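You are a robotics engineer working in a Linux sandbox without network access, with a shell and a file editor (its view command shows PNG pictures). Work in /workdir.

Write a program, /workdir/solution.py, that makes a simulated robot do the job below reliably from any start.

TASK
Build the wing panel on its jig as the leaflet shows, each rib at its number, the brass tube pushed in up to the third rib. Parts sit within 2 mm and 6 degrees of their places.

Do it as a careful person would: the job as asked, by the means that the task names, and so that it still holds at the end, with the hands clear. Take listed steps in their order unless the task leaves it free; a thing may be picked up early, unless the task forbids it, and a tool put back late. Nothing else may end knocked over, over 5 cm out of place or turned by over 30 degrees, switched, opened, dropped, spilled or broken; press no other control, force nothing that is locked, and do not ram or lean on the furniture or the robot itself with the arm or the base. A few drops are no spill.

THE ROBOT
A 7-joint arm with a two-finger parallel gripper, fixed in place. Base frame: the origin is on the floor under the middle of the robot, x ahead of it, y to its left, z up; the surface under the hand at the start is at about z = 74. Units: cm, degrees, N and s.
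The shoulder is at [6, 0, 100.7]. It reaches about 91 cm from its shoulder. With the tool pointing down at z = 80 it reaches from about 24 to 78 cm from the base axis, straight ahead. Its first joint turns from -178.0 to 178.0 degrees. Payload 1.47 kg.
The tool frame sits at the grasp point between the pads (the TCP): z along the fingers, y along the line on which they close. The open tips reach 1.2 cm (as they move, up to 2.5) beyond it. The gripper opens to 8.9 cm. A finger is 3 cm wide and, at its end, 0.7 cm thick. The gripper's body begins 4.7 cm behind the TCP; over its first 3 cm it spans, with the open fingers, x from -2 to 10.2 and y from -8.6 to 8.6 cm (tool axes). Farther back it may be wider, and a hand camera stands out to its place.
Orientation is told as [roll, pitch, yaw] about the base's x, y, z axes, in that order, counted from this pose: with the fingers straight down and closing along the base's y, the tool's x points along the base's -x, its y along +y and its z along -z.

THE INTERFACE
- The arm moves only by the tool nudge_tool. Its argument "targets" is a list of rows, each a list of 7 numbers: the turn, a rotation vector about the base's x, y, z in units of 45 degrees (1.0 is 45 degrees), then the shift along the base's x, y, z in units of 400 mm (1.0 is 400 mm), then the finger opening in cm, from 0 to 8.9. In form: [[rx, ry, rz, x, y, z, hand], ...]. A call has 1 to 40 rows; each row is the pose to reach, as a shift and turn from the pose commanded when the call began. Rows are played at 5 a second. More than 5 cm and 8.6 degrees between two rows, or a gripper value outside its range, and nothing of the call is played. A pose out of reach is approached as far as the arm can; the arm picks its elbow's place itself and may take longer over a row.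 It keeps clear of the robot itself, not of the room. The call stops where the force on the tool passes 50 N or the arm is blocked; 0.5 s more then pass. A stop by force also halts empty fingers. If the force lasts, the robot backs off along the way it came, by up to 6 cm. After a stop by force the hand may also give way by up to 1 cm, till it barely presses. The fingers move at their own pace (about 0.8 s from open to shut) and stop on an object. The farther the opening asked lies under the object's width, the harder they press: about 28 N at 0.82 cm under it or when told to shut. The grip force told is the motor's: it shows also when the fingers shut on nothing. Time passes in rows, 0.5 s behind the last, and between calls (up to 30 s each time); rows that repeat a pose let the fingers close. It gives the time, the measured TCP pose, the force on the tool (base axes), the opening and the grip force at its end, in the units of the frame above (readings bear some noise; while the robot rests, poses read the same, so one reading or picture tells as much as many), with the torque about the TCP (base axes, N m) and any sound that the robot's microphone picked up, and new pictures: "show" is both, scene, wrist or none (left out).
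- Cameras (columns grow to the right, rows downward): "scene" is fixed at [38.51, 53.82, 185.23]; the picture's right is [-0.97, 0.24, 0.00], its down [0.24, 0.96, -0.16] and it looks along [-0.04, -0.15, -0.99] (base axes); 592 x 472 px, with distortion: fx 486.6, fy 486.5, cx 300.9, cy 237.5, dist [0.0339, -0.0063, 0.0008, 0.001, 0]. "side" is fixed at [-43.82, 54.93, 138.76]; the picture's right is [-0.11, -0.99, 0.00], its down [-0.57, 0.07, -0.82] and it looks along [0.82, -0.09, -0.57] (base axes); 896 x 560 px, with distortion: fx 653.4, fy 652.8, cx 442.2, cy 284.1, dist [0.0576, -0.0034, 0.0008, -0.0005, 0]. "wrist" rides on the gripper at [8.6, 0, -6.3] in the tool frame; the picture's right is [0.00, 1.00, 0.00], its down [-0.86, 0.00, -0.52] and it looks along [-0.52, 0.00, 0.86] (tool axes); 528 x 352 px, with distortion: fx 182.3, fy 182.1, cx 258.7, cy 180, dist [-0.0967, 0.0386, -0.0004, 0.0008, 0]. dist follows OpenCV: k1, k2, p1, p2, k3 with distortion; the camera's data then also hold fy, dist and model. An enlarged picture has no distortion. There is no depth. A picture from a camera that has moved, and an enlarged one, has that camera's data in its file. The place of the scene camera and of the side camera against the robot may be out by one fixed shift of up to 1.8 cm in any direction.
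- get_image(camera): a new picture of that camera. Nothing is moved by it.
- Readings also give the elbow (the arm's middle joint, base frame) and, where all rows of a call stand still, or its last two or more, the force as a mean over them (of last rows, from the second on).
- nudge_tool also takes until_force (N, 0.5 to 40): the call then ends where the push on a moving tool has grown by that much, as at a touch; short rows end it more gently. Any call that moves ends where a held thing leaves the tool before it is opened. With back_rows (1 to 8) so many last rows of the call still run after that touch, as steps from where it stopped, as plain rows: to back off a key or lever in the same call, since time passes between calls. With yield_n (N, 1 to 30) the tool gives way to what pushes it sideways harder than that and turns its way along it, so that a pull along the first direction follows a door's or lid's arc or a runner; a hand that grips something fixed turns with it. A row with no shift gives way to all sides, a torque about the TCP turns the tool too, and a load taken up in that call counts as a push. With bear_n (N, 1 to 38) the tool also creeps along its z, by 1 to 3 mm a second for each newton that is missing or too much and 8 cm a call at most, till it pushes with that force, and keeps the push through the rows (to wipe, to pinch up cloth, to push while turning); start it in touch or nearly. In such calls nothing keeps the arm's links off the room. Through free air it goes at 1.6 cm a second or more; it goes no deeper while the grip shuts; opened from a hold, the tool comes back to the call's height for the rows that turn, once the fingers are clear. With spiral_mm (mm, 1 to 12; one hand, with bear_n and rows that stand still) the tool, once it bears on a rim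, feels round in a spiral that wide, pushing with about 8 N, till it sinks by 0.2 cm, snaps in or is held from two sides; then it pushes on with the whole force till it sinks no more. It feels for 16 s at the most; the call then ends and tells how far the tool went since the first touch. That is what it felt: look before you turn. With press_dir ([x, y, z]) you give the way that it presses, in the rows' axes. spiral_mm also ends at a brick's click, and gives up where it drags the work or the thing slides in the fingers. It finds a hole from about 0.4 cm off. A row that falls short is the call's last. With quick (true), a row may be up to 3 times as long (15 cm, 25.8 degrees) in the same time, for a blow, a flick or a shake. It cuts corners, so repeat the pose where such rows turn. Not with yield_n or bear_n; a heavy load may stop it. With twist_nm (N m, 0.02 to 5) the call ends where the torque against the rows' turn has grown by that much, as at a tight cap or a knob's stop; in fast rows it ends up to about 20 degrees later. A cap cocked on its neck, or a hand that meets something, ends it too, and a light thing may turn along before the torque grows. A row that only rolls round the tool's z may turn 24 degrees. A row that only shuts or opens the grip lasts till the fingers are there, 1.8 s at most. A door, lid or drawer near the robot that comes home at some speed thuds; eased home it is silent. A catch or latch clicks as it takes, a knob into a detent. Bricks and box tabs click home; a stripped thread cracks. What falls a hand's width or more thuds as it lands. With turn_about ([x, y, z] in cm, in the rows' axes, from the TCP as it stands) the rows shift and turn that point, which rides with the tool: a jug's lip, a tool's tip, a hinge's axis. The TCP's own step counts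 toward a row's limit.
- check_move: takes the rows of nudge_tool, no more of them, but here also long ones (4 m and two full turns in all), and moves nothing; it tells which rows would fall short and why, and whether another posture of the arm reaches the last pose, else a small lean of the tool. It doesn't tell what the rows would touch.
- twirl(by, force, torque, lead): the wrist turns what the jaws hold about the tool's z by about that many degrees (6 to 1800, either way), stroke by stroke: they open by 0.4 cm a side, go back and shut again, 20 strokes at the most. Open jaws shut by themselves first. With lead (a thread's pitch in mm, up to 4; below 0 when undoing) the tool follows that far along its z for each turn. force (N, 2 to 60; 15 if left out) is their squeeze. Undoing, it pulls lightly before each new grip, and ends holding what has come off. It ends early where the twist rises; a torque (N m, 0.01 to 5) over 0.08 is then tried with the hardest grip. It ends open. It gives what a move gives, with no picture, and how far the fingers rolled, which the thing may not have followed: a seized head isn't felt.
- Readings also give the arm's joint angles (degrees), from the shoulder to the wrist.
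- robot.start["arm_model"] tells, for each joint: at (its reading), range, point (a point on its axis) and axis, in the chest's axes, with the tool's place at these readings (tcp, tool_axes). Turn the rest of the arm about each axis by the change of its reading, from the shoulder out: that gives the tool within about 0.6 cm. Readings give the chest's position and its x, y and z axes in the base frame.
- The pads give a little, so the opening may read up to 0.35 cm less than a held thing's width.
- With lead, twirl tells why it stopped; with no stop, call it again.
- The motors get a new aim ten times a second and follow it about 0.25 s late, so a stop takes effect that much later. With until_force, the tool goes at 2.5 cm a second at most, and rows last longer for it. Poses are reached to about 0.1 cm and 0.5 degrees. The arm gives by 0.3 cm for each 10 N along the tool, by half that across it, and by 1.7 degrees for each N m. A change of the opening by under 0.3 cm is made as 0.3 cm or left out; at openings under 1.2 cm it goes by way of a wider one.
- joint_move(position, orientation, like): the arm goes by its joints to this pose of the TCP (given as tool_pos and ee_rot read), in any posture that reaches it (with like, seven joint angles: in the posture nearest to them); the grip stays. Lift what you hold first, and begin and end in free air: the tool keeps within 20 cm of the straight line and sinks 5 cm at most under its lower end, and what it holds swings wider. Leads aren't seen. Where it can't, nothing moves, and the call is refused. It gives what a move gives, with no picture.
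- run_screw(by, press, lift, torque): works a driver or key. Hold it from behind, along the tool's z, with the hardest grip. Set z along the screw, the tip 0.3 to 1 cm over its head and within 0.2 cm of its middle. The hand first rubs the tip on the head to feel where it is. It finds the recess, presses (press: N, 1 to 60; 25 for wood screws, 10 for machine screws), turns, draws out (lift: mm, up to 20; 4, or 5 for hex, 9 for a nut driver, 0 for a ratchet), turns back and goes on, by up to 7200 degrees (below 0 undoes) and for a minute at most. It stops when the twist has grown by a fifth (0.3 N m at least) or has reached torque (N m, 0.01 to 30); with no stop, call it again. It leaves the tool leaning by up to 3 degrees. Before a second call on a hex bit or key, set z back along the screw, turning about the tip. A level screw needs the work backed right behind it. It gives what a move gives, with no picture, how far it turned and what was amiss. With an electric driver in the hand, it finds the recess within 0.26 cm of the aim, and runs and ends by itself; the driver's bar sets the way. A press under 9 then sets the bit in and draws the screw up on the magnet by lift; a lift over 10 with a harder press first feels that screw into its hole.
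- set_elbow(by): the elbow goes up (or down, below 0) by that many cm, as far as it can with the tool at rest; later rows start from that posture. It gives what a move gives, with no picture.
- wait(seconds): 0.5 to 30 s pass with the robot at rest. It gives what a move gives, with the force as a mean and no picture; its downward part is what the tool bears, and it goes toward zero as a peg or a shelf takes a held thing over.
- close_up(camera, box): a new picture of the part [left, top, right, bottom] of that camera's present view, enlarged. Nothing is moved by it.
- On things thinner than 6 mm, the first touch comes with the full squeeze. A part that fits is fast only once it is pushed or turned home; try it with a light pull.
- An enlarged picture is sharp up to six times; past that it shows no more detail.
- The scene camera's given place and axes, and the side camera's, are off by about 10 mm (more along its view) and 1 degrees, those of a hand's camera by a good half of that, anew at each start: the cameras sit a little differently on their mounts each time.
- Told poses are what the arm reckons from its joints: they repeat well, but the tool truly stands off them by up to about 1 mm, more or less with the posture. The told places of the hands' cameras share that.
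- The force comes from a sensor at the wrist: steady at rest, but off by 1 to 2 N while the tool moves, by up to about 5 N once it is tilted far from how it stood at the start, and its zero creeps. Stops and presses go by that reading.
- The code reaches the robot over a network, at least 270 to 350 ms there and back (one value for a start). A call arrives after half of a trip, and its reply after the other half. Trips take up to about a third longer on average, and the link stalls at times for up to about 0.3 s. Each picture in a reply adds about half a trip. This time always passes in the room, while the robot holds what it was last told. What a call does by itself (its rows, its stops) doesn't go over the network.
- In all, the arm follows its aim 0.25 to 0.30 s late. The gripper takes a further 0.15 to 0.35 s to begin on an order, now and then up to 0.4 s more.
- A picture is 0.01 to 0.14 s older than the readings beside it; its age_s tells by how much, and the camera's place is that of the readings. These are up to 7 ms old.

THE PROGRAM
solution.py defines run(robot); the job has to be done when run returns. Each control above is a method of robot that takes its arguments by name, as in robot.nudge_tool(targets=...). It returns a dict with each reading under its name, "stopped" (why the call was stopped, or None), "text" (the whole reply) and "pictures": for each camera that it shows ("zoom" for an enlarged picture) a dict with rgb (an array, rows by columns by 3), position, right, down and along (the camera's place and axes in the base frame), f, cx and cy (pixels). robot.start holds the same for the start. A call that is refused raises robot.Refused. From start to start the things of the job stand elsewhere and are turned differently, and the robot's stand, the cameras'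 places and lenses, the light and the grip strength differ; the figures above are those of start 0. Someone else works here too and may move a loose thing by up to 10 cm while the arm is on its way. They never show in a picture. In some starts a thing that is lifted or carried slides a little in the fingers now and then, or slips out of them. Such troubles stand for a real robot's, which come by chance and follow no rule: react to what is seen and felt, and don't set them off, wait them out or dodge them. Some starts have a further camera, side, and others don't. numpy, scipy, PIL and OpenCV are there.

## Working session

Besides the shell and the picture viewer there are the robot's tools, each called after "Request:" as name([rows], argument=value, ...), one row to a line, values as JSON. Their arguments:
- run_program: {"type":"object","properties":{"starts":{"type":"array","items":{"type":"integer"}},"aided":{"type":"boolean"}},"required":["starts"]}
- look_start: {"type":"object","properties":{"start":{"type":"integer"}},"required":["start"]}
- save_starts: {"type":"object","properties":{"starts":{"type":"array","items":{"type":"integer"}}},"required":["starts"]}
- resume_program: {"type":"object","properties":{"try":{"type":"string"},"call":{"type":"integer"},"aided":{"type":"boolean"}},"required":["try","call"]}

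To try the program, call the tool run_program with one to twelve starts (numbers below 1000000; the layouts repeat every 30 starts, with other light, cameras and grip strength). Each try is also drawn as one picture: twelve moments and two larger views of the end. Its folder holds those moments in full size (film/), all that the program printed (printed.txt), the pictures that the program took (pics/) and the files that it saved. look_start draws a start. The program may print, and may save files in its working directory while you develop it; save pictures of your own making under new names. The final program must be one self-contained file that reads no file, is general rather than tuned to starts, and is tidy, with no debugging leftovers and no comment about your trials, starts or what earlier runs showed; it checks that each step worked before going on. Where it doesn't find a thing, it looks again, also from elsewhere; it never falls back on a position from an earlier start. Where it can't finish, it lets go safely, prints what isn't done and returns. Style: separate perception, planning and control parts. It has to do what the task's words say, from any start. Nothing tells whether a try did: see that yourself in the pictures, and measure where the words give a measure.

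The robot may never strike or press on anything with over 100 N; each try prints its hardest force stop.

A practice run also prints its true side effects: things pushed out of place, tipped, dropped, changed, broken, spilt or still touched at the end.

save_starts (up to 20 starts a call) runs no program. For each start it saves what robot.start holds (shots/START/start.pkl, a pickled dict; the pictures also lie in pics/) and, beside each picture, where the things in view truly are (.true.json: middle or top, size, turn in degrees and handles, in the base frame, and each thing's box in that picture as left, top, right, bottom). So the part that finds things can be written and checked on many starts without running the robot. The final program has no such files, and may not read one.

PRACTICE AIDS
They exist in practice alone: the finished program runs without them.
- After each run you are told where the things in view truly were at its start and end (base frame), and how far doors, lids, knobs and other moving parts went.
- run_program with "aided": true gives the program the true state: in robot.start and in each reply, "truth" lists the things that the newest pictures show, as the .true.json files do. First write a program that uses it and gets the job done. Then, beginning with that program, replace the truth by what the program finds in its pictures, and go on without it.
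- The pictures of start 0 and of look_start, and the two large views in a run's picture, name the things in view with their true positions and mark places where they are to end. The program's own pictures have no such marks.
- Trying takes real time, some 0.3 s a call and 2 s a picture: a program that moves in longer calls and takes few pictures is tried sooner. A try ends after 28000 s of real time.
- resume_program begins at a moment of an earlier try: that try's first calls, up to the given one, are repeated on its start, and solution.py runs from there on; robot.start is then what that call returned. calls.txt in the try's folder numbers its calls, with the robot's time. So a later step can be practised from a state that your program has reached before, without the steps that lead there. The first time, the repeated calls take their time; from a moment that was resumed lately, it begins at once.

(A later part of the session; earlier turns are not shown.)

Request:
run_program(starts=[172,165,154,158,162,164,168,170,171,176])

```text
start 172: the program ran to its end; ended at 1222 s after 645 calls; force stops 0; side effects: none; picture: runs/034_start172/film.png
truly, at the start (base frame, cm): panel rib middle [62.7, 27.8, 77.3], turned -45.0 degrees; panel rib middle [19.0, 70.9, 77.3], turned -45.0 degrees; panel rib middle [11.4, 78.0, 77.3], turned -45.0 degrees; panel rib middle [69.2, 19.6, 77.3], turned -45.0 degrees; panel rib middle [21.9, 66.4, 77.3], turned -45.0 degrees; panel rib middle [65.0, 22.8, 77.3], turned -45.0 degrees; panel rib middle [14.0, 73.3, 77.3], turned -45.0 degrees; panel rib middle [57.1, 29.6, 77.3], turned -45.0 degrees; spruce spar middle [26.0, 34.5, 77.0], turned -45.0 degrees; spruce spar middle [28.2, 36.7,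 77.0], turned -45.0 degrees; carbon stringer middle [30.4, 38.9, 76.9], turned -45.0 degrees; carbon stringer middle [32.6, 41.1, 76.9], turned -45.0 degrees; servo mount middle [46.8, 25.0, 76.0], turned 160.0 degrees; aileron servo middle [51.3, 27.6, 76.9], turned 55.0 degrees; joiner tube middle [6.4, 60.1, 76.9], turned -45.0 degrees; wing board middle [36.8, 45.3, 75.5], turned -45.0 degrees
truly, at the end (base frame, cm): panel rib middle [30.8, 61.5, 79.3], turned -45.0 degrees; panel rib middle [33.7, 58.1, 79.3], turned -45.0 degrees; panel rib middle [36.6, 54.7, 79.3], turned -45.0 degrees; panel rib middle [39.5, 51.2, 79.3], turned -45.0 degrees; panel rib middle [42.4, 47.8, 79.3], turned -45.0 degrees; panel rib middle [45.3, 44.3, 79.3], turned -45.0 degrees; panel rib middle [48.3, 40.9, 79.3], turned -45.0 degrees; panel rib middle [51.2, 37.4, 79.3], turned -45.0 degrees; spruce spar middle [39.1, 47.7, 80.2], turned -45.0 degrees; spruce spar middle [39.1, 47.7, 78.4], turned -45.0 degrees; carbon stringer middle [36.9, 45.4, 79.8], turned -45.0 degrees; carbon stringer middle [42.1, 50.6, 79.3], turned -45.0 degrees; servo mount middle [40.6, 49.2, 79.0], turned 135.0 degrees; aileron servo middle [40.6, 49.2, 79.6], turned -45.0 degrees; joiner tube middle [28.8, 55.7, 79.1], turned -45.0 degrees; wing jig middle [41.4, 49.9, 77.1], turned -45.0 degrees
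The wing panel is built.

start 165: the program ran to its end; ended at 1757 s after 881 calls; force stops 0; side effects: none; picture: runs/034_start165/film.png
truly, at the start (base frame, cm): panel rib middle [48.9, -14.7, 77.3], turned -90.0 degrees; panel rib middle [48.6, 46.7, 77.3], turned -90.0 degrees; panel rib middle [48.2, 57.1, 77.3], turned -90.0 degrees; panel rib middle [47.8, -25.1, 77.3], turned -90.0 degrees; panel rib middle [47.5, 41.5, 77.3], turned -90.0 degrees; panel rib middle [47.1, -19.9, 77.3], turned -90.0 degrees; panel rib middle [46.7, 51.9, 77.3], turned -90.0 degrees; panel rib middle [46.3, -9.5, 77.3], turned -90.0 degrees; spruce spar middle [27.8, 16.0, 77.0], turned -90.0 degrees; spruce spar middle [30.9, 16.0, 77.0], turned -90.0 degrees; carbon stringer middle [34.0, 16.0, 76.9], turned -90.0 degrees; carbon stringer middle [37.1, 16.0, 76.9], turned -90.0 degrees; servo mount middle [37.5, -12.7, 76.0], turned 93.0 degrees; aileron servo middle [36.8, -20.4, 76.9], turned -106.0 degrees; joiner tube middle [32.0, 48.0, 76.9], turned -90.0 degrees; wing jig middle [49.5, 16.0, 77.1], turned -90.0 degrees
truly, at the end (base frame, cm): panel rib middle [50.3, 31.7, 79.3], turned -90.0 degrees; panel rib middle [49.9, 27.2, 79.3], turned -90.0 degrees; panel rib middle [49.6, 22.7, 79.3], turned -90.0 degrees; panel rib middle [49.2, 18.2, 79.3], turned -90.0 degrees; panel rib middle [48.8, 13.7, 79.3], turned -90.0 degrees; panel rib middle [48.5, 9.2, 79.3], turned -90.0 degrees; panel rib middle [48.1, 4.7, 79.3], turned -90.0 degrees; panel rib middle [47.7, 0.3, 79.3], turned -90.0 degrees; spruce spar middle [46.4, 16.0, 80.2], turned -90.0 degrees; spruce spar middle [46.4, 15.9, 78.4], turned -90.0 degrees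; carbon stringer middle [43.3, 16.0, 79.8], turned -90.0 degrees; carbon stringer middle [50.6, 15.9, 79.3], turned -90.0 degrees; servo mount middle [48.5, 15.9, 79.0], turned 90.0 degrees; aileron servo middle [48.5, 15.9, 79.6], turned -90.0 degrees; joiner tube middle [44.8, 28.9, 79.1], turned -90.0 degrees; wing jig middle [49.5, 16.0, 77.1], turned -90.0 degrees
The wing panel is built.

start 154: the program ran to its end; ended at 1930 s after 1030 calls; force stops 0; side effects: none; picture: runs/034_start154/film.png
truly, at the start (base frame, cm): panel rib middle [48.5, 27.8, 77.3], turned -45.0 degrees; panel rib middle [4.8, 70.9, 77.3], turned -45.0 degrees; panel rib middle [-2.8, 78.0, 77.3], turned -45.0 degrees; panel rib middle [55.1, 19.6, 77.3], turned -45.0 degrees; panel rib middle [7.7, 66.4, 77.3], turned -45.0 degrees; panel rib middle [50.9, 22.8, 77.3], turned -45.0 degrees; panel rib middle [-0.2, 73.3, 77.3], turned -45.0 degrees; panel rib middle [43.0, 29.6, 77.3], turned -45.0 degrees; spruce spar middle [11.9, 34.5, 77.0], turned -45.0 degrees; spruce spar middle [14.1, 36.7, 77.0], turned -45.0 degrees; carbon stringer middle [16.3, 38.9, 76.9], turned -45.0 degrees; carbon stringer middle [18.4, 41.1, 76.9], turned -45.0 degrees; servo mount middle [49.4, 11.2, 76.0], turned 131.0 degrees; aileron servo middle [38.3, 16.0, 76.9], turned 150.0 degrees; joiner tube middle [-7.8, 60.1, 76.9], turned -45.0 degrees; wing board middle [22.6, 45.3, 75.5], turned -45.0 degrees
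truly, at the end (base frame, cm): panel rib middle [16.6, 61.6, 79.3], turned -45.0 degrees; panel rib middle [19.5, 58.1, 79.3], turned -45.0 degrees; panel rib middle [22.4, 54.7, 79.3], turned -45.0 degrees; panel rib middle [25.3, 51.2, 79.3], turned -45.0 degrees; panel rib middle [28.3, 47.7, 79.3], turned -45.0 degrees; panel rib middle [31.2, 44.3, 79.3], turned -45.0 degrees; panel rib middle [34.1, 40.8, 79.3], turned -45.0 degrees; panel rib middle [37.0, 37.4, 79.3], turned -45.0 degrees; spruce spar middle [25.0, 47.6, 80.2], turned -45.0 degrees; spruce spar middle [25.0, 47.6, 78.4], turned -45.0 degrees; carbon stringer middle [22.8, 45.4, 79.8], turned -45.0 degrees; carbon stringer middle [28.0, 50.5, 79.3], turned -45.0 degrees; servo mount middle [26.4, 49.1, 79.0], turned 135.0 degrees; aileron servo middle [26.4, 49.1, 79.6], turned -45.0 degrees; joiner tube middle [14.7, 55.7, 79.1], turned -45.0 degrees; wing jig middle [27.2, 49.9, 77.1], turned -45.0 degrees
joiner tube: it slipped out of the fingers
joiner tube: it slipped out of the fingers
joiner tube: it slipped out of the fingers
The wing panel is built.

start 158: the program ran to its end; ended at 1527 s after 738 calls; force stops 0; side effects: none; picture: runs/034_start158/film.png
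truly, at the start (base frame, cm): panel rib middle [55.6, 20.7, 77.3], turned -45.0 degrees; panel rib middle [11.9, 63.8, 77.3], turned -45.0 degrees; panel rib middle [4.3, 70.9, 77.3], turned -45.0 degrees; panel rib middle [62.2, 12.5, 77.3], turned -45.0 degrees; panel rib middle [14.8, 59.4, 77.3], turned -45.0 degrees; panel rib middle [58.0, 15.7, 77.3], turned -45.0 degrees; panel rib middle [6.9, 66.2, 77.3], turned -45.0 degrees; panel rib middle [50.1, 22.5, 77.3], turned -45.0 degrees; spruce spar middle [18.9, 27.4, 77.0], turned -45.0 degrees; spruce spar middle [21.1, 29.6, 77.0], turned -45.0 degrees; carbon stringer middle [23.3, 31.8, 76.9], turned -45.0 degrees; carbon stringer middle [25.5, 34.0, 76.9], turned -45.0 degrees; servo mount middle [44.8, 7.2, 76.0], turned -62.0 degrees; aileron servo middle [54.4, -2.5, 75.4], turned -113.0 degrees; joiner tube middle [-0.7, 53.0, 76.9], turned -45.0 degrees; parts box middle [73.4, -29.4, 97.2], turned -132.0 degrees
truly, at the end (base frame, cm): panel rib middle [23.7, 54.5, 79.3], turned -45.0 degrees; panel rib middle [26.6, 51.0, 79.3], turned -45.0 degrees; panel rib middle [29.5, 47.6, 79.3], turned -45.0 degrees; panel rib middle [32.4, 44.2, 79.3], turned -45.0 degrees; panel rib middle [35.4, 40.7, 79.3], turned -45.0 degrees; panel rib middle [38.3, 37.2, 79.3], turned -45.0 degrees; panel rib middle [41.2, 33.8, 79.3], turned -45.0 degrees; panel rib middle [44.1, 30.4, 79.3], turned -45.0 degrees; spruce spar middle [32.0, 40.6, 80.2], turned -45.0 degrees; spruce spar middle [32.1, 40.5, 78.4], turned -45.0 degrees; carbon stringer middle [29.9, 38.3, 79.8], turned -45.0 degrees; carbon stringer middle [35.1, 43.4, 79.3], turned -45.0 degrees; servo mount middle [33.6, 42.0, 79.0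], turned -45.0 degrees; aileron servo middle [33.6, 42.0, 79.6], turned -45.0 degrees; joiner tube middle [21.8, 48.6, 79.1], turned -45.0 degrees; wing jig middle [34.3, 42.8, 77.1], turned -45.0 degrees
The wing panel is built.

start 162: the program ran to its end; ended at 2022 s after 955 calls; force stops 0; side effects: none; picture: runs/034_start162/film.png
truly, at the start (base frame, cm): panel rib middle [48.5, 27.8, 77.3], turned -45.0 degrees; panel rib middle [4.9, 70.9, 77.3], turned -45.0 degrees; panel rib middle [-2.8, 78.0, 77.3], turned -45.0 degrees; panel rib middle [55.1, 19.6, 77.3], turned -45.0 degrees; panel rib middle [7.7, 66.4, 77.3], turned -45.0 degrees; panel rib middle [50.9, 22.8, 77.3], turned -45.0 degrees; panel rib middle [-0.1, 73.3, 77.3], turned -45.0 degrees; panel rib middle [43.0, 29.6, 77.3], turned -45.0 degrees; spruce spar middle [11.9, 34.5, 77.0], turned -45.0 degrees; spruce spar middle [14.1, 36.7, 77.0], turned -45.0 degrees; carbon stringer middle [16.3, 38.9, 76.9], turned -45.0 degrees; carbon stringer middle [18.5, 41.1, 76.9], turned -45.0 degrees; servo mount middle [44.5, 14.4, 76.0], turned 148.0 degrees; aileron servo middle [50.1, 5.3, 75.4], turned -67.0 degrees; joiner tube middle [-7.8, 60.1, 76.9], turned -45.0 degrees; wing jig middle [27.2, 49.9, 77.1], turned -45.0 degrees
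truly, at the end (base frame, cm): panel rib middle [16.7, 61.5, 79.3], turned -45.0 degrees; panel rib middle [19.6, 58.1, 79.3], turned -45.0 degrees; panel rib middle [22.5, 54.7, 79.3], turned -45.0 degrees; panel rib middle [25.4, 51.2, 79.3], turned -45.0 degrees; panel rib middle [28.4, 47.8, 79.3], turned -45.0 degrees; panel rib middle [31.2, 44.4, 79.3], turned -45.0 degrees; panel rib middle [34.2, 40.9, 79.3], turned -45.0 degrees; panel rib middle [37.1, 37.5, 79.3], turned -45.0 degrees; spruce spar middle [25.0, 47.6, 80.2], turned -45.0 degrees; spruce spar middle [25.0, 47.7, 78.4], turned -45.0 degrees; carbon stringer middle [22.8, 45.5, 79.8], turned -45.0 degrees; carbon stringer middle [28.0, 50.6, 79.3], turned -45.0 degrees; servo mount middle [26.5, 49.1, 79.0], turned 134.0 degrees; aileron servo middle [26.5, 49.1, 79.6], turned -46.0 degrees; joiner tube middle [14.7, 55.6, 79.1], turned -46.0 degrees; wing jig middle [27.2, 49.9, 77.1], turned -45.0 degrees
rib W8: it slipped out of the fingers
The wing panel is built.

start 164: the program ran to its end; ended at 1292 s after 680 calls; force stops 0; side effects: none; picture: runs/034_start164/film.png
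truly, at the start (base frame, cm): panel rib middle [59.1, 31.3, 77.3], turned -45.0 degrees; panel rib middle [15.5, 74.4, 77.3], turned -45.0 degrees; panel rib middle [7.8, 81.5, 77.3], turned -45.0 degrees; panel rib middle [65.7, 23.2, 77.3], turned -45.0 degrees; panel rib middle [18.3, 70.0, 77.3], turned -45.0 degrees; panel rib middle [61.5, 26.3, 77.3], turned -45.0 degrees; panel rib middle [10.5, 76.8, 77.3], turned -45.0 degrees; panel rib middle [53.6, 33.1, 77.3], turned -45.0 degrees; spruce spar middle [22.5, 38.0, 77.0], turned -45.0 degrees; spruce spar middle [24.7, 40.2, 77.0], turned -45.0 degrees; carbon stringer middle [26.9, 42.4, 76.9], turned -45.0 degrees; carbon stringer middle [29.1, 44.6, 76.9], turned -45.0 degrees; servo mount middle [39.0, 26.6, 76.0], turned 175.0 degrees; aileron servo middle [46.0, 25.0, 76.9], turned 180.0 degrees; joiner tube middle [2.8, 63.6, 76.9], turned -45.0 degrees; wing board middle [33.2, 48.8, 75.5], turned -45.0 degrees
truly, at the end (base frame, cm): panel rib middle [27.2, 65.0, 79.3], turned -45.0 degrees; panel rib middle [30.1, 61.6, 79.3], turned -45.0 degrees; panel rib middle [33.1, 58.2, 79.3], turned -45.0 degrees; panel rib middle [36.0, 54.7, 79.3], turned -45.0 degrees; panel rib middle [38.9, 51.3, 79.3], turned -45.0 degrees; panel rib middle [41.8, 47.9, 79.3], turned -45.0 degrees; panel rib middle [44.8, 44.4, 79.3], turned -45.0 degrees; panel rib middle [47.7, 41.0, 79.3], turned -45.0 degrees; spruce spar middle [35.5, 51.2, 80.2], turned -45.0 degrees; spruce spar middle [35.6, 51.1, 78.4], turned -45.0 degrees; carbon stringer middle [33.4, 49.0, 79.8], turned -45.0 degrees; carbon stringer middle [38.5, 54.1, 79.4], turned -45.0 degrees; servo mount middle [37.1, 52.6, 79.0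], turned 135.0 degrees; aileron servo middle [37.1, 52.6, 79.6], turned -45.0 degrees; joiner tube middle [25.3, 59.1, 79.1], turned -45.0 degrees; wing jig middle [37.8, 53.4, 77.1], turned -45.0 degrees
The wing panel is built.

start 168: the program ran to its end; ended at 9357 s after 3086 calls; force stops 0; side effects: none; picture: runs/034_start168/film.png
truly, at the start (base frame, cm): panel rib middle [62.7, 27.8, 77.3], turned -45.0 degrees; panel rib middle [19.0, 70.9, 77.3], turned -45.0 degrees; panel rib middle [11.4, 78.0, 77.3], turned -45.0 degrees; panel rib middle [69.2, 19.6, 77.3], turned -45.0 degrees; panel rib middle [21.9, 66.4, 77.3], turned -45.0 degrees; panel rib middle [65.0, 22.8, 77.3], turned -45.0 degrees; panel rib middle [14.0, 73.3, 77.3], turned -45.0 degrees; panel rib middle [57.2, 29.6, 77.3], turned -45.0 degrees; spruce spar middle [26.0, 34.5, 77.0], turned -45.0 degrees; spruce spar middle [28.2, 36.7, 77.0], turned -45.0 degrees; carbon stringer middle [30.4, 38.9, 76.9], turned -45.0 degrees; carbon stringer middle [32.6, 41.1, 76.9], turned -45.0 degrees; servo mount middle [71.6, 30.4, 76.0], turned 150.0 degrees; aileron servo middle [58.1, 11.8, 76.9], turned -16.0 degrees; joiner tube middle [6.4, 60.1, 76.9], turned -45.0 degrees; wing board middle [36.8, 45.3, 75.5], turned -45.0 degrees
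truly, at the end (base frame, cm): panel rib middle [30.8, 61.6, 79.3], turned -45.0 degrees; panel rib middle [33.7, 58.1, 79.3], turned -45.0 degrees; panel rib middle [8.1, 81.6, 74.9], turned -43.0 degrees; panel rib middle [69.2, 19.6, 77.3], turned -45.0 degrees; panel rib middle [21.9, 66.4, 77.3], turned -45.0 degrees; panel rib middle [65.0, 22.8, 77.3], turned -45.0 degrees; panel rib middle [14.0, 73.3, 77.3], turned -45.0 degrees; panel rib middle [57.2, 29.6, 77.3], turned -45.0 degrees; spruce spar middle [26.0, 34.5, 77.0], turned -45.0 degrees; spruce spar middle [39.1, 47.6, 78.4], turned -45.0 degrees; carbon stringer middle [30.4, 38.9, 76.9], turned -45.0 degrees; carbon stringer middle [32.6, 41.1, 76.9], turned -45.0 degrees; servo mount middle [71.6, 30.4, 76.0], turned 150.0 degrees; aileron servo middle [58.1, 11.8, 76.9], turned -16.0 degrees; joiner tube middle [6.4, 60.1, 76.9], turned -45.0 degrees; wing jig middle [41.4, 49.9, 77.1], turned -45.0 degrees
rib W3: it slipped out of the fingers
rib W3: the rib W3 was not found
rib W3: the rib W3 was not found
rib W3: the rib W3 was not found
rib W3: the rib W3 was not found
rib W3: the rib W3 was not found
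rib W3: the rib W3 was not found
rib W3: the rib W3 was not found
rib W3: the rib W3 was not found
rib W3: the rib W3 was not found
rib W3: the rib W3 was not found
rib W3: the rib W3 was not found
rib W3: the rib W3 was not found
rib W3: the rib W3 was not found
rib W3: the rib W3 was not found
rib W3: the rib W3 was not found
rib W3: the rib W3 was not found
rib W3: the rib W3 was not found
rib W3: the rib W3 was not found
rib W3: the rib W3 was not found
rib W3: the rib W3 was not found
rib W3: the rib W3 was not found
rib W3: the rib W3 was not found
rib W3: the rib W3 was not found
rib W3: the rib W3 was not found
rib W3: the rib W3 was not found
rib W3: the rib W3 was not found
rib W3: the rib W3 was not found
rib W3: the rib W3 was not found
rib W3: the rib W3 was not found
Stopped: the rib W3 could not be fitted.
Not in place: rib W3, rib W4, rib W5, rib W6, rib W7, rib W8, servo mount, servo, rear stringer, front stringer, upper spar, joiner tube

start 170: the program ran to its end; ended at 1539 s after 786 calls; force stops 0; side effects: none; picture: runs/034_start170/film.png
truly, at the start (base frame, cm): panel rib middle [55.6, 27.8, 77.3], turned -45.0 degrees; panel rib middle [11.9, 70.9, 77.3], turned -45.0 degrees; panel rib middle [4.3, 78.0, 77.3], turned -45.0 degrees; panel rib middle [62.2, 19.6, 77.3], turned -45.0 degrees; panel rib middle [14.8, 66.4, 77.3], turned -45.0 degrees; panel rib middle [58.0, 22.8, 77.3], turned -45.0 degrees; panel rib middle [6.9, 73.3, 77.3], turned -45.0 degrees; panel rib middle [50.1, 29.6, 77.3], turned -45.0 degrees; spruce spar middle [18.9, 34.5, 77.0], turned -45.0 degrees; spruce spar middle [21.1, 36.7, 77.0], turned -45.0 degrees; carbon stringer middle [23.3, 38.9, 76.9], turned -45.0 degrees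; carbon stringer middle [25.5, 41.1, 76.9], turned -45.0 degrees; servo mount middle [41.9, 21.1, 76.0], turned -87.0 degrees; aileron servo middle [66.5, 15.4, 75.4], turned -153.0 degrees; joiner tube middle [-0.7, 60.1, 76.9], turned -45.0 degrees; wing board middle [29.7, 45.3, 75.5], turned -45.0 degrees
truly, at the end (base frame, cm): panel rib middle [23.7, 61.5, 79.3], turned -45.0 degrees; panel rib middle [26.6, 58.0, 79.3], turned -45.0 degrees; panel rib middle [29.5, 54.7, 79.3], turned -45.0 degrees; panel rib middle [32.5, 51.2, 79.3], turned -45.0 degrees; panel rib middle [35.4, 47.8, 79.3], turned -45.0 degrees; panel rib middle [38.3, 44.3, 79.3], turned -45.0 degrees; panel rib middle [41.2, 40.9, 79.3], turned -45.0 degrees; panel rib middle [44.2, 37.4, 79.3], turned -45.0 degrees; spruce spar middle [32.2, 47.5, 80.2], turned -45.0 degrees; spruce spar middle [32.0, 47.6, 78.4], turned -45.0 degrees; carbon stringer middle [29.9, 45.4, 79.8], turned -45.0 degrees; carbon stringer middle [35.1, 50.5, 79.3], turned -45.0 degrees; servo mount middle [33.6, 49.1, 79.0], turned -45.0 degrees; aileron servo middle [33.6, 49.0, 79.6], turned -45.0 degrees; joiner tube middle [21.8, 55.6, 79.1], turned -45.0 degrees; wing jig middle [34.3, 49.8, 77.1], turned -45.0 degrees
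The wing panel is built.

start 171: the program ran to its end; ended at 1679 s after 884 calls; force stops 0; side effects: none; picture: runs/034_start171/film.png
truly, at the start (base frame, cm): panel rib middle [59.1, 31.3, 77.3], turned -45.0 degrees; panel rib middle [15.5, 74.4, 77.3], turned -45.0 degrees; panel rib middle [7.8, 81.5, 77.3], turned -45.0 degrees; panel rib middle [65.7, 23.2, 77.3], turned -45.0 degrees; panel rib middle [18.3, 70.0, 77.3], turned -45.0 degrees; panel rib middle [61.5, 26.3, 77.3], turned -45.0 degrees; panel rib middle [10.5, 76.8, 77.3], turned -45.0 degrees; panel rib middle [53.6, 33.1, 77.3], turned -45.0 degrees; spruce spar middle [22.5, 38.0, 77.0], turned -45.0 degrees; spruce spar middle [24.7, 40.2, 77.0], turned -45.0 degrees; carbon stringer middle [26.9, 42.4, 76.9], turned -45.0 degrees; carbon stringer middle [29.1, 44.6, 76.9], turned -45.0 degrees; servo mount middle [64.9, 14.3, 75.4], turned -87.0 degrees; aileron servo middle [44.8, 24.8, 76.9], turned -136.0 degrees; joiner tube middle [2.8, 63.6, 76.9], turned -45.0 degrees; wing board middle [33.2, 48.8, 75.5], turned -45.0 degrees
truly, at the end (base frame, cm): panel rib middle [27.3, 65.1, 79.3], turned -45.0 degrees; panel rib middle [30.2, 61.7, 79.3], turned -45.0 degrees; panel rib middle [33.1, 58.2, 79.3], turned -45.0 degrees; panel rib middle [36.0, 54.8, 79.3], turned -45.0 degrees; panel rib middle [38.9, 51.3, 79.3], turned -45.0 degrees; panel rib middle [41.8, 47.9, 79.3], turned -45.0 degrees; panel rib middle [44.8, 44.5, 79.3], turned -45.0 degrees; panel rib middle [47.7, 41.0, 79.3], turned -45.0 degrees; spruce spar middle [35.6, 51.2, 80.2], turned -45.0 degrees; spruce spar middle [35.6, 51.2, 78.4], turned -45.0 degrees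; carbon stringer middle [33.3, 49.1, 79.8], turned -45.0 degrees; carbon stringer middle [38.6, 54.1, 79.3], turned -45.0 degrees; servo mount middle [37.1, 52.7, 79.0], turned -45.0 degrees; aileron servo middle [37.2, 52.6, 79.6], turned -45.0 degrees; joiner tube middle [25.4, 59.2, 79.1], turned -45.0 degrees; wing jig middle [37.8, 53.4, 77.1], turned -45.0 degrees
servo mount: it did not go in
front stringer: it slipped out of the fingers
The wing panel is built.

start 176: the program ran to its end; ended at 1583 s after 812 calls; force stops 0; side effects: none; picture: runs/034_start176/film.png
truly, at the start (base frame, cm): panel rib middle [66.2, 31.3, 77.3], turned -45.0 degrees; panel rib middle [22.5, 74.4, 77.3], turned -45.0 degrees; panel rib middle [14.9, 81.5, 77.3], turned -45.0 degrees; panel rib middle [72.8, 23.2, 77.3], turned -45.0 degrees; panel rib middle [25.4, 70.0, 77.3], turned -45.0 degrees; panel rib middle [68.6, 26.3, 77.3], turned -45.0 degrees; panel rib middle [17.5, 76.8, 77.3], turned -45.0 degrees; panel rib middle [60.7, 33.1, 77.3], turned -45.0 degrees; spruce spar middle [29.5, 38.0, 77.0], turned -45.0 degrees; spruce spar middle [31.7, 40.2, 77.0], turned -45.0 degrees; carbon stringer middle [33.9, 42.4, 76.9], turned -45.0 degrees; carbon stringer middle [36.1, 44.6, 76.9], turned -45.0 degrees; servo mount middle [64.2, 11.0, 76.0], turned 124.0 degrees; aileron servo middle [57.0, 21.2, 76.9], turned -63.0 degrees; joiner tube middle [9.9, 63.6, 76.9], turned -45.0 degrees; wing board middle [40.3, 48.8, 75.5], turned -45.0 degrees
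truly, at the end (base frame, cm): panel rib middle [34.3, 65.1, 79.3], turned -45.0 degrees; panel rib middle [37.2, 61.6, 79.3], turned -45.0 degrees; panel rib middle [40.2, 58.2, 79.3], turned -45.0 degrees; panel rib middle [43.1, 54.8, 79.3], turned -45.0 degrees; panel rib middle [46.0, 51.3, 79.3], turned -45.0 degrees; panel rib middle [48.9, 47.9, 79.3], turned -45.0 degrees; panel rib middle [51.8, 44.4, 79.3], turned -45.0 degrees; panel rib middle [54.8, 41.0, 79.3], turned -45.0 degrees; spruce spar middle [42.7, 51.2, 80.2], turned -45.0 degrees; spruce spar middle [42.6, 51.2, 78.4], turned -45.0 degrees; carbon stringer middle [40.5, 48.9, 79.8], turned -45.0 degrees; carbon stringer middle [45.6, 54.2, 79.3], turned -45.0 degrees; servo mount middle [44.2, 52.6, 79.0], turned 135.0 degrees; aileron servo middle [44.2, 52.6, 79.6], turned -45.0 degrees; joiner tube middle [32.5, 59.1, 79.1], turned -45.0 degrees; wing jig middle [44.9, 53.4, 77.1], turned -45.0 degrees
The wing panel is built.
```

```bash
cd /workdir; cmp solution.py dev/solution_034.py && echo same; cat dev/endcheck.py; timeout 30 python3 dev/endcheck.py <<'EOF'
172|30.8 61.5 79.3;33.7 58.1 79.3;36.6 54.7 79.3;39.5 51.2 79.3;42.4 47.8 79.3;45.3 44.3 79.3;48.3 40.9 79.3;51.2 37.4 79.3;39.1 47.7 80.2;39.1 47.7 78.4;36.9 45.4 79.8;42.1 50.6 79.3;40.6 49.2 79.0;40.6 49.2 79.6;28.8 55.7 79.1;41.4 49.9 77.1
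165|50.3 31.7 79.3;49.9 27.2 79.3;49.6 22.7 79.3;49.2 18.2 79.3;48.8 13.7 79.3;48.5 9.2 79.3;48.1 4.7 79.3;47.7 0.3 79.3;46.4 16.0 80.2;46.4 15.9 78.4;43.3 16.0 79.8;50.6 15.9 79.3;48.5 15.9 79.0;48.5 15.9 79.6;44.8 28.9 79.1;49.5 16.0 77.1
154|16.6 61.6 79.3;19.5 58.1 79.3;22.4 54.7 79.3;25.3 51.2 79.3;28.3 47.7 79.3;31.2 44.3 79.3;34.1 40.8 79.3;37.0 37.4 79.3;25.0 47.6 80.2;25.0 47.6 78.4;22.8 45.4 79.8;28.0 50.5 79.3;26.4 49.1 79.0;26.4 49.1 79.6;14.7 55.7 79.1;27.2 49.9 77.1
158|23.7 54.5 79.3;26.6 51.0 79.3;29.5 47.6 79.3;32.4 44.2 79.3;35.4 40.7 79.3;38.3 37.2 79.3;41.2 33.8 79.3;44.1 30.4 79.3;32.0 40.6 80.2;32.1 40.5 78.4;29.9 38.3 79.8;35.1 43.4 79.3;33.6 42.0 79.0;33.6 42.0 79.6;21.8 48.6 79.1;34.3 42.8 77.1
162|16.7 61.5 79.3;19.6 58.1 79.3;22.5 54.7 79.3;25.4 51.2 79.3;28.4 47.8 79.3;31.2 44.4 79.3;34.2 40.9 79.3;37.1 37.5 79.3;25.0 47.6 80.2;25.0 47.7 78.4;22.8 45.5 79.8;28.0 50.6 79.3;26.5 49.1 79.0;26.5 49.1 79.6;14.7 55.6 79.1;27.2 49.9 77.1
164|27.2 65.0 79.3;30.1 61.6 79.3;33.1 58.2 79.3;36.0 54.7 79.3;38.9 51.3 79.3;41.8 47.9 79.3;44.8 44.4 79.3;47.7 41.0 79.3;35.5 51.2 80.2;35.6 51.1 78.4;33.4 49.0 79.8;38.5 54.1 79.4;37.1 52.6 79.0;37.1 52.6 79.6;25.3 59.1 79.1;37.8 53.4 77.1
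170|23.7 61.5 79.3;26.6 58.0 79.3;29.5 54.7 79.3;32.5 51.2 79.3;35.4 47.8 79.3;38.3 44.3 79.3;41.2 40.9 79.3;44.2 37.4 79.3;32.2 47.5 80.2;32.0 47.6 78.4;29.9 45.4 79.8;35.1 50.5 79.3;33.6 49.1 79.0;33.6 49.0 79.6;21.8 55.6 79.1;34.3 49.8 77.1
171|27.3 65.1 79.3;30.2 61.7 79.3;33.1 58.2 79.3;36.0 54.8 79.3;38.9 51.3 79.3;41.8 47.9 79.3;44.8 44.5 79.3;47.7 41.0 79.3;35.6 51.2 80.2;35.6 51.2 78.4;33.3 49.1 79.8;38.6 54.1 79.3;37.1 52.7 79.0;37.2 52.6 79.6;25.4 59.2 79.1;37.8 53.4 77.1
176|34.3 65.1 79.3;37.2 61.6 79.3;40.2 58.2 79.3;43.1 54.8 79.3;46.0 51.3 79.3;48.9 47.9 79.3;51.8 44.4 79.3;54.8 41.0 79.3;42.7 51.2 80.2;42.6 51.2 78.4;40.5 48.9 79.8;45.6 54.2 79.3;44.2 52.6 79.0;44.2 52.6 79.6;32.5 59.1 79.1;44.9 53.4 77.1
EOF
```

```text
same
"""paste 'start N' + 'truly, at the end' lines on stdin"""
import sys,re,numpy as np
np.set_printoptions(precision=2,suppress=True,linewidth=200)
for line in sys.stdin:
    if '|' not in line: continue
    tag,rest=line.split('|'); v=np.array([[float(x) for x in p.split()] for p in rest.split(';')])
    jig=v[-1][:2]; yaw=-45 if abs(v[0][0]-v[7][0])>10 else -90
    R=np.array([[np.cos(np.radians(yaw)),np.sin(np.radians(yaw))],[-np.sin(np.radians(yaw)),np.cos(np.radians(yaw))]])
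    j=R@jig
    if yaw==-45: j=np.round(j*2)/2
    want=[((k-3.5)*4.5,3.3+(12.5-.75*k-4.6)/2-6.5,79.3) for k in range(8)]+[(0,-3.2,80.2),(0,-3.2,78.4),(0,-6.3,79.85),(0,1,79.35),(0,-1.1,79.05),(0,-1.1,79.6),(-12.9,-4.8,79.2)]
    e=np.c_[v[:-1,:2]@R.T-j,v[:-1,2]]-want; n=np.linalg.norm(e,axis=1)
    print(tag,'jig',j,'ribs max',np.abs(e[:8]).max(axis=0),*[f'{a}({x:+.2f},{y:+.2f})' for a,(x,y,z) in zip(('up','low','fr','re','mt','sv','tb'),e[8:])],'worst %.2f'%n.max())
172 jig [-6.  64.5] ribs max [0.07 0.07 0.  ] up(-0.08,+0.08) low(-0.08,+0.08) fr(-0.01,-0.01) re(-0.01,+0.05) mt(-0.08,+0.10) sv(-0.08,+0.10) tb(-0.12,+0.05) worst 0.17
165 jig [-16.   49.5] ribs max [0.05 0.12 0.  ] up(+0.00,+0.10) low(+0.10,+0.10) fr(-0.00,+0.10) re(+0.10,+0.10) mt(+0.10,+0.10) sv(+0.10,+0.10) tb(+0.00,+0.10) worst 0.15
154 jig [-16.   54.5] ribs max [0.09 0.05 0.  ] up(+0.02,+0.04) low(+0.02,+0.04) fr(+0.02,+0.02) re(+0.09,+0.01) mt(-0.05,-0.01) sv(-0.05,-0.01) tb(-0.09,+0.08) worst 0.16
158 jig [-6.  54.5] ribs max [0.09 0.06 0.  ] up(-0.08,+0.04) low(+0.06,+0.04) fr(+0.06,+0.02) re(+0.13,+0.01) mt(+0.06,+0.06) sv(+0.06,+0.06) tb(-0.05,+0.08) worst 0.14
162 jig [-16.   54.5] ribs max [0.08 0.13 0.  ] up(+0.02,+0.04) low(-0.05,+0.11) fr(-0.05,+0.10) re(+0.02,+0.08) mt(+0.02,+0.06) sv(+0.02,+0.06) tb(-0.02,+0.01) worst 0.14
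164 jig [-11.   64.5] ribs max [0.06 0.1  0.  ] up(-0.10,+0.01) low(+0.04,+0.01) fr(-0.03,+0.07) re(-0.03,-0.02) mt(+0.04,+0.03) sv(+0.04,+0.03) tb(-0.00,-0.02) worst 0.10
170 jig [-11.   59.5] ribs max [0.07 0.08 0.  ] up(+0.18,+0.06) low(-0.03,-0.01) fr(+0.04,+0.05) re(+0.11,+0.03) mt(+0.04,+0.08) sv(+0.11,+0.01) tb(-0.00,+0.03) worst 0.19
171 jig [-11.   64.5] ribs max [0.06 0.14 0.  ] up(-0.03,+0.08) low(-0.03,+0.08) fr(-0.17,+0.07) re(+0.04,+0.05) mt(-0.03,+0.10) sv(+0.11,+0.10) tb(-0.00,+0.12) worst 0.19
176 jig [-6.  69.5] ribs max [0.04 0.12 0.  ] up(-0.01,+0.10) low(-0.08,+0.03) fr(+0.06,+0.02) re(-0.08,+0.07) mt(+0.06,+0.05) sv(+0.06,+0.05) tb(+0.09,+0.07) worst 0.15
```

View /workdir/runs/034_start168/film.png

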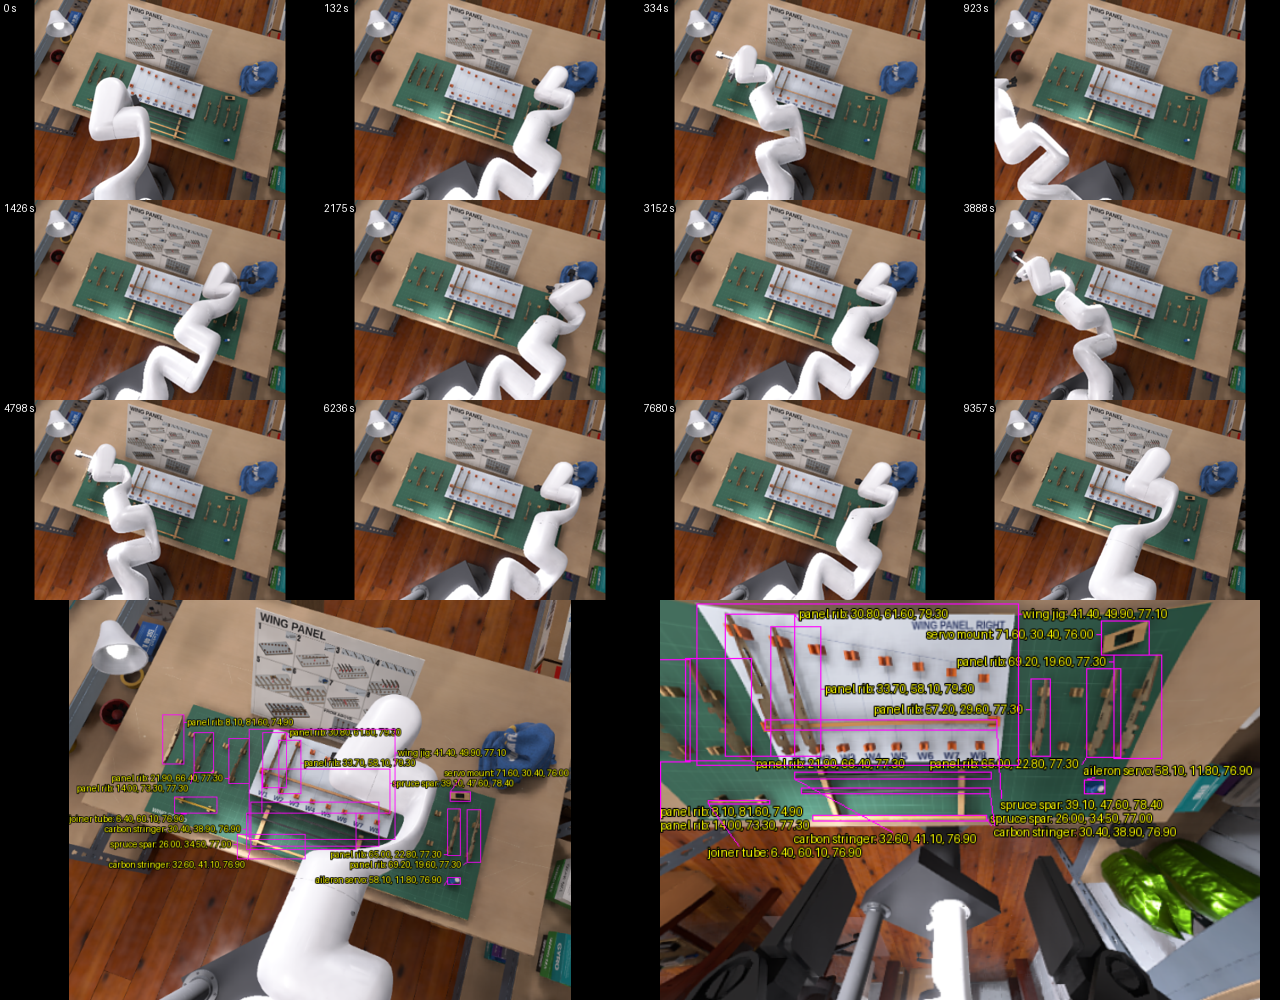

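View /workdir/runs/034_start170/film.png

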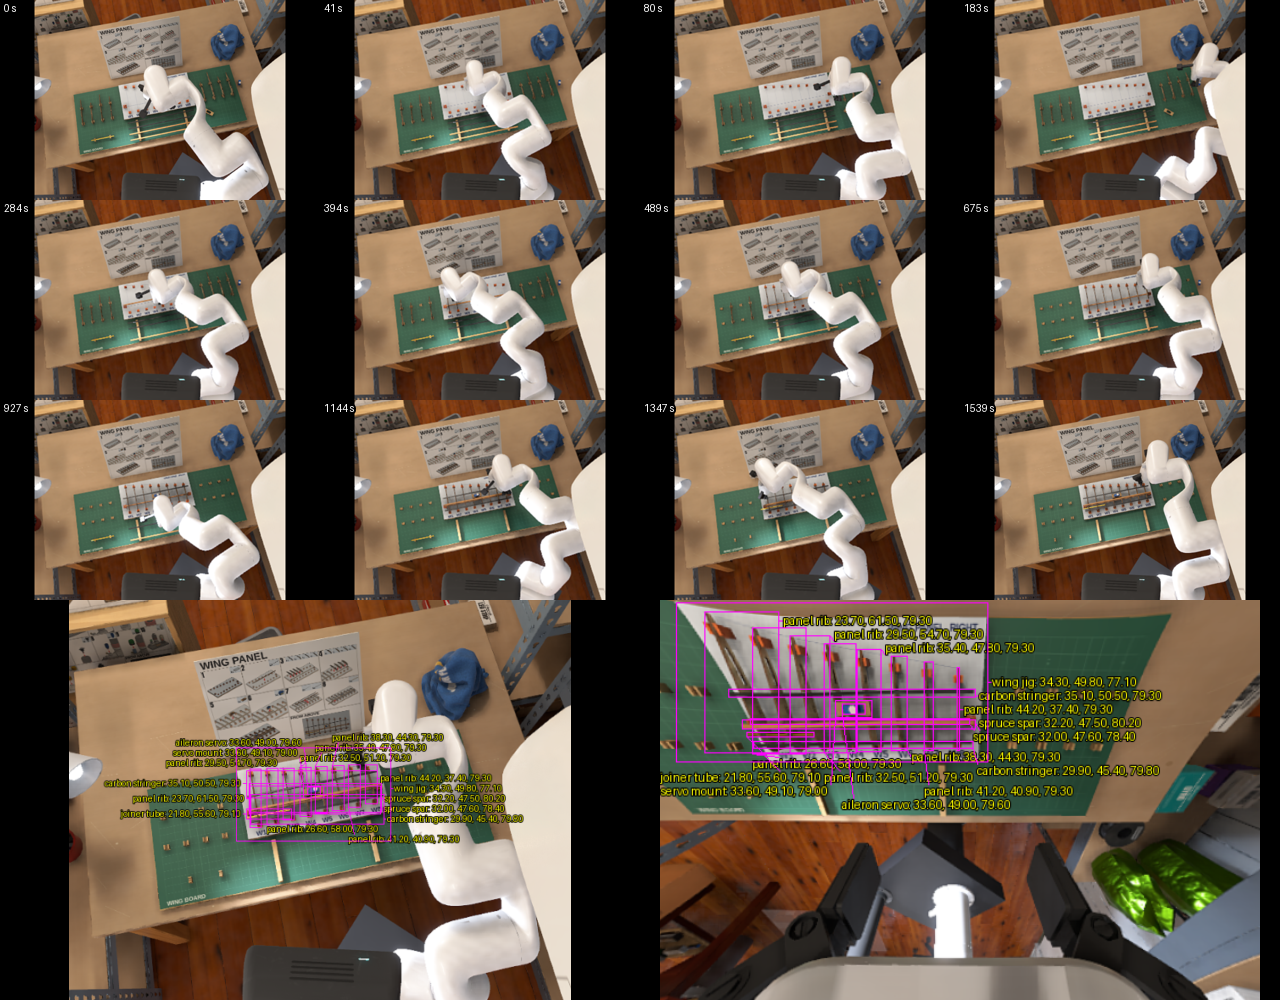

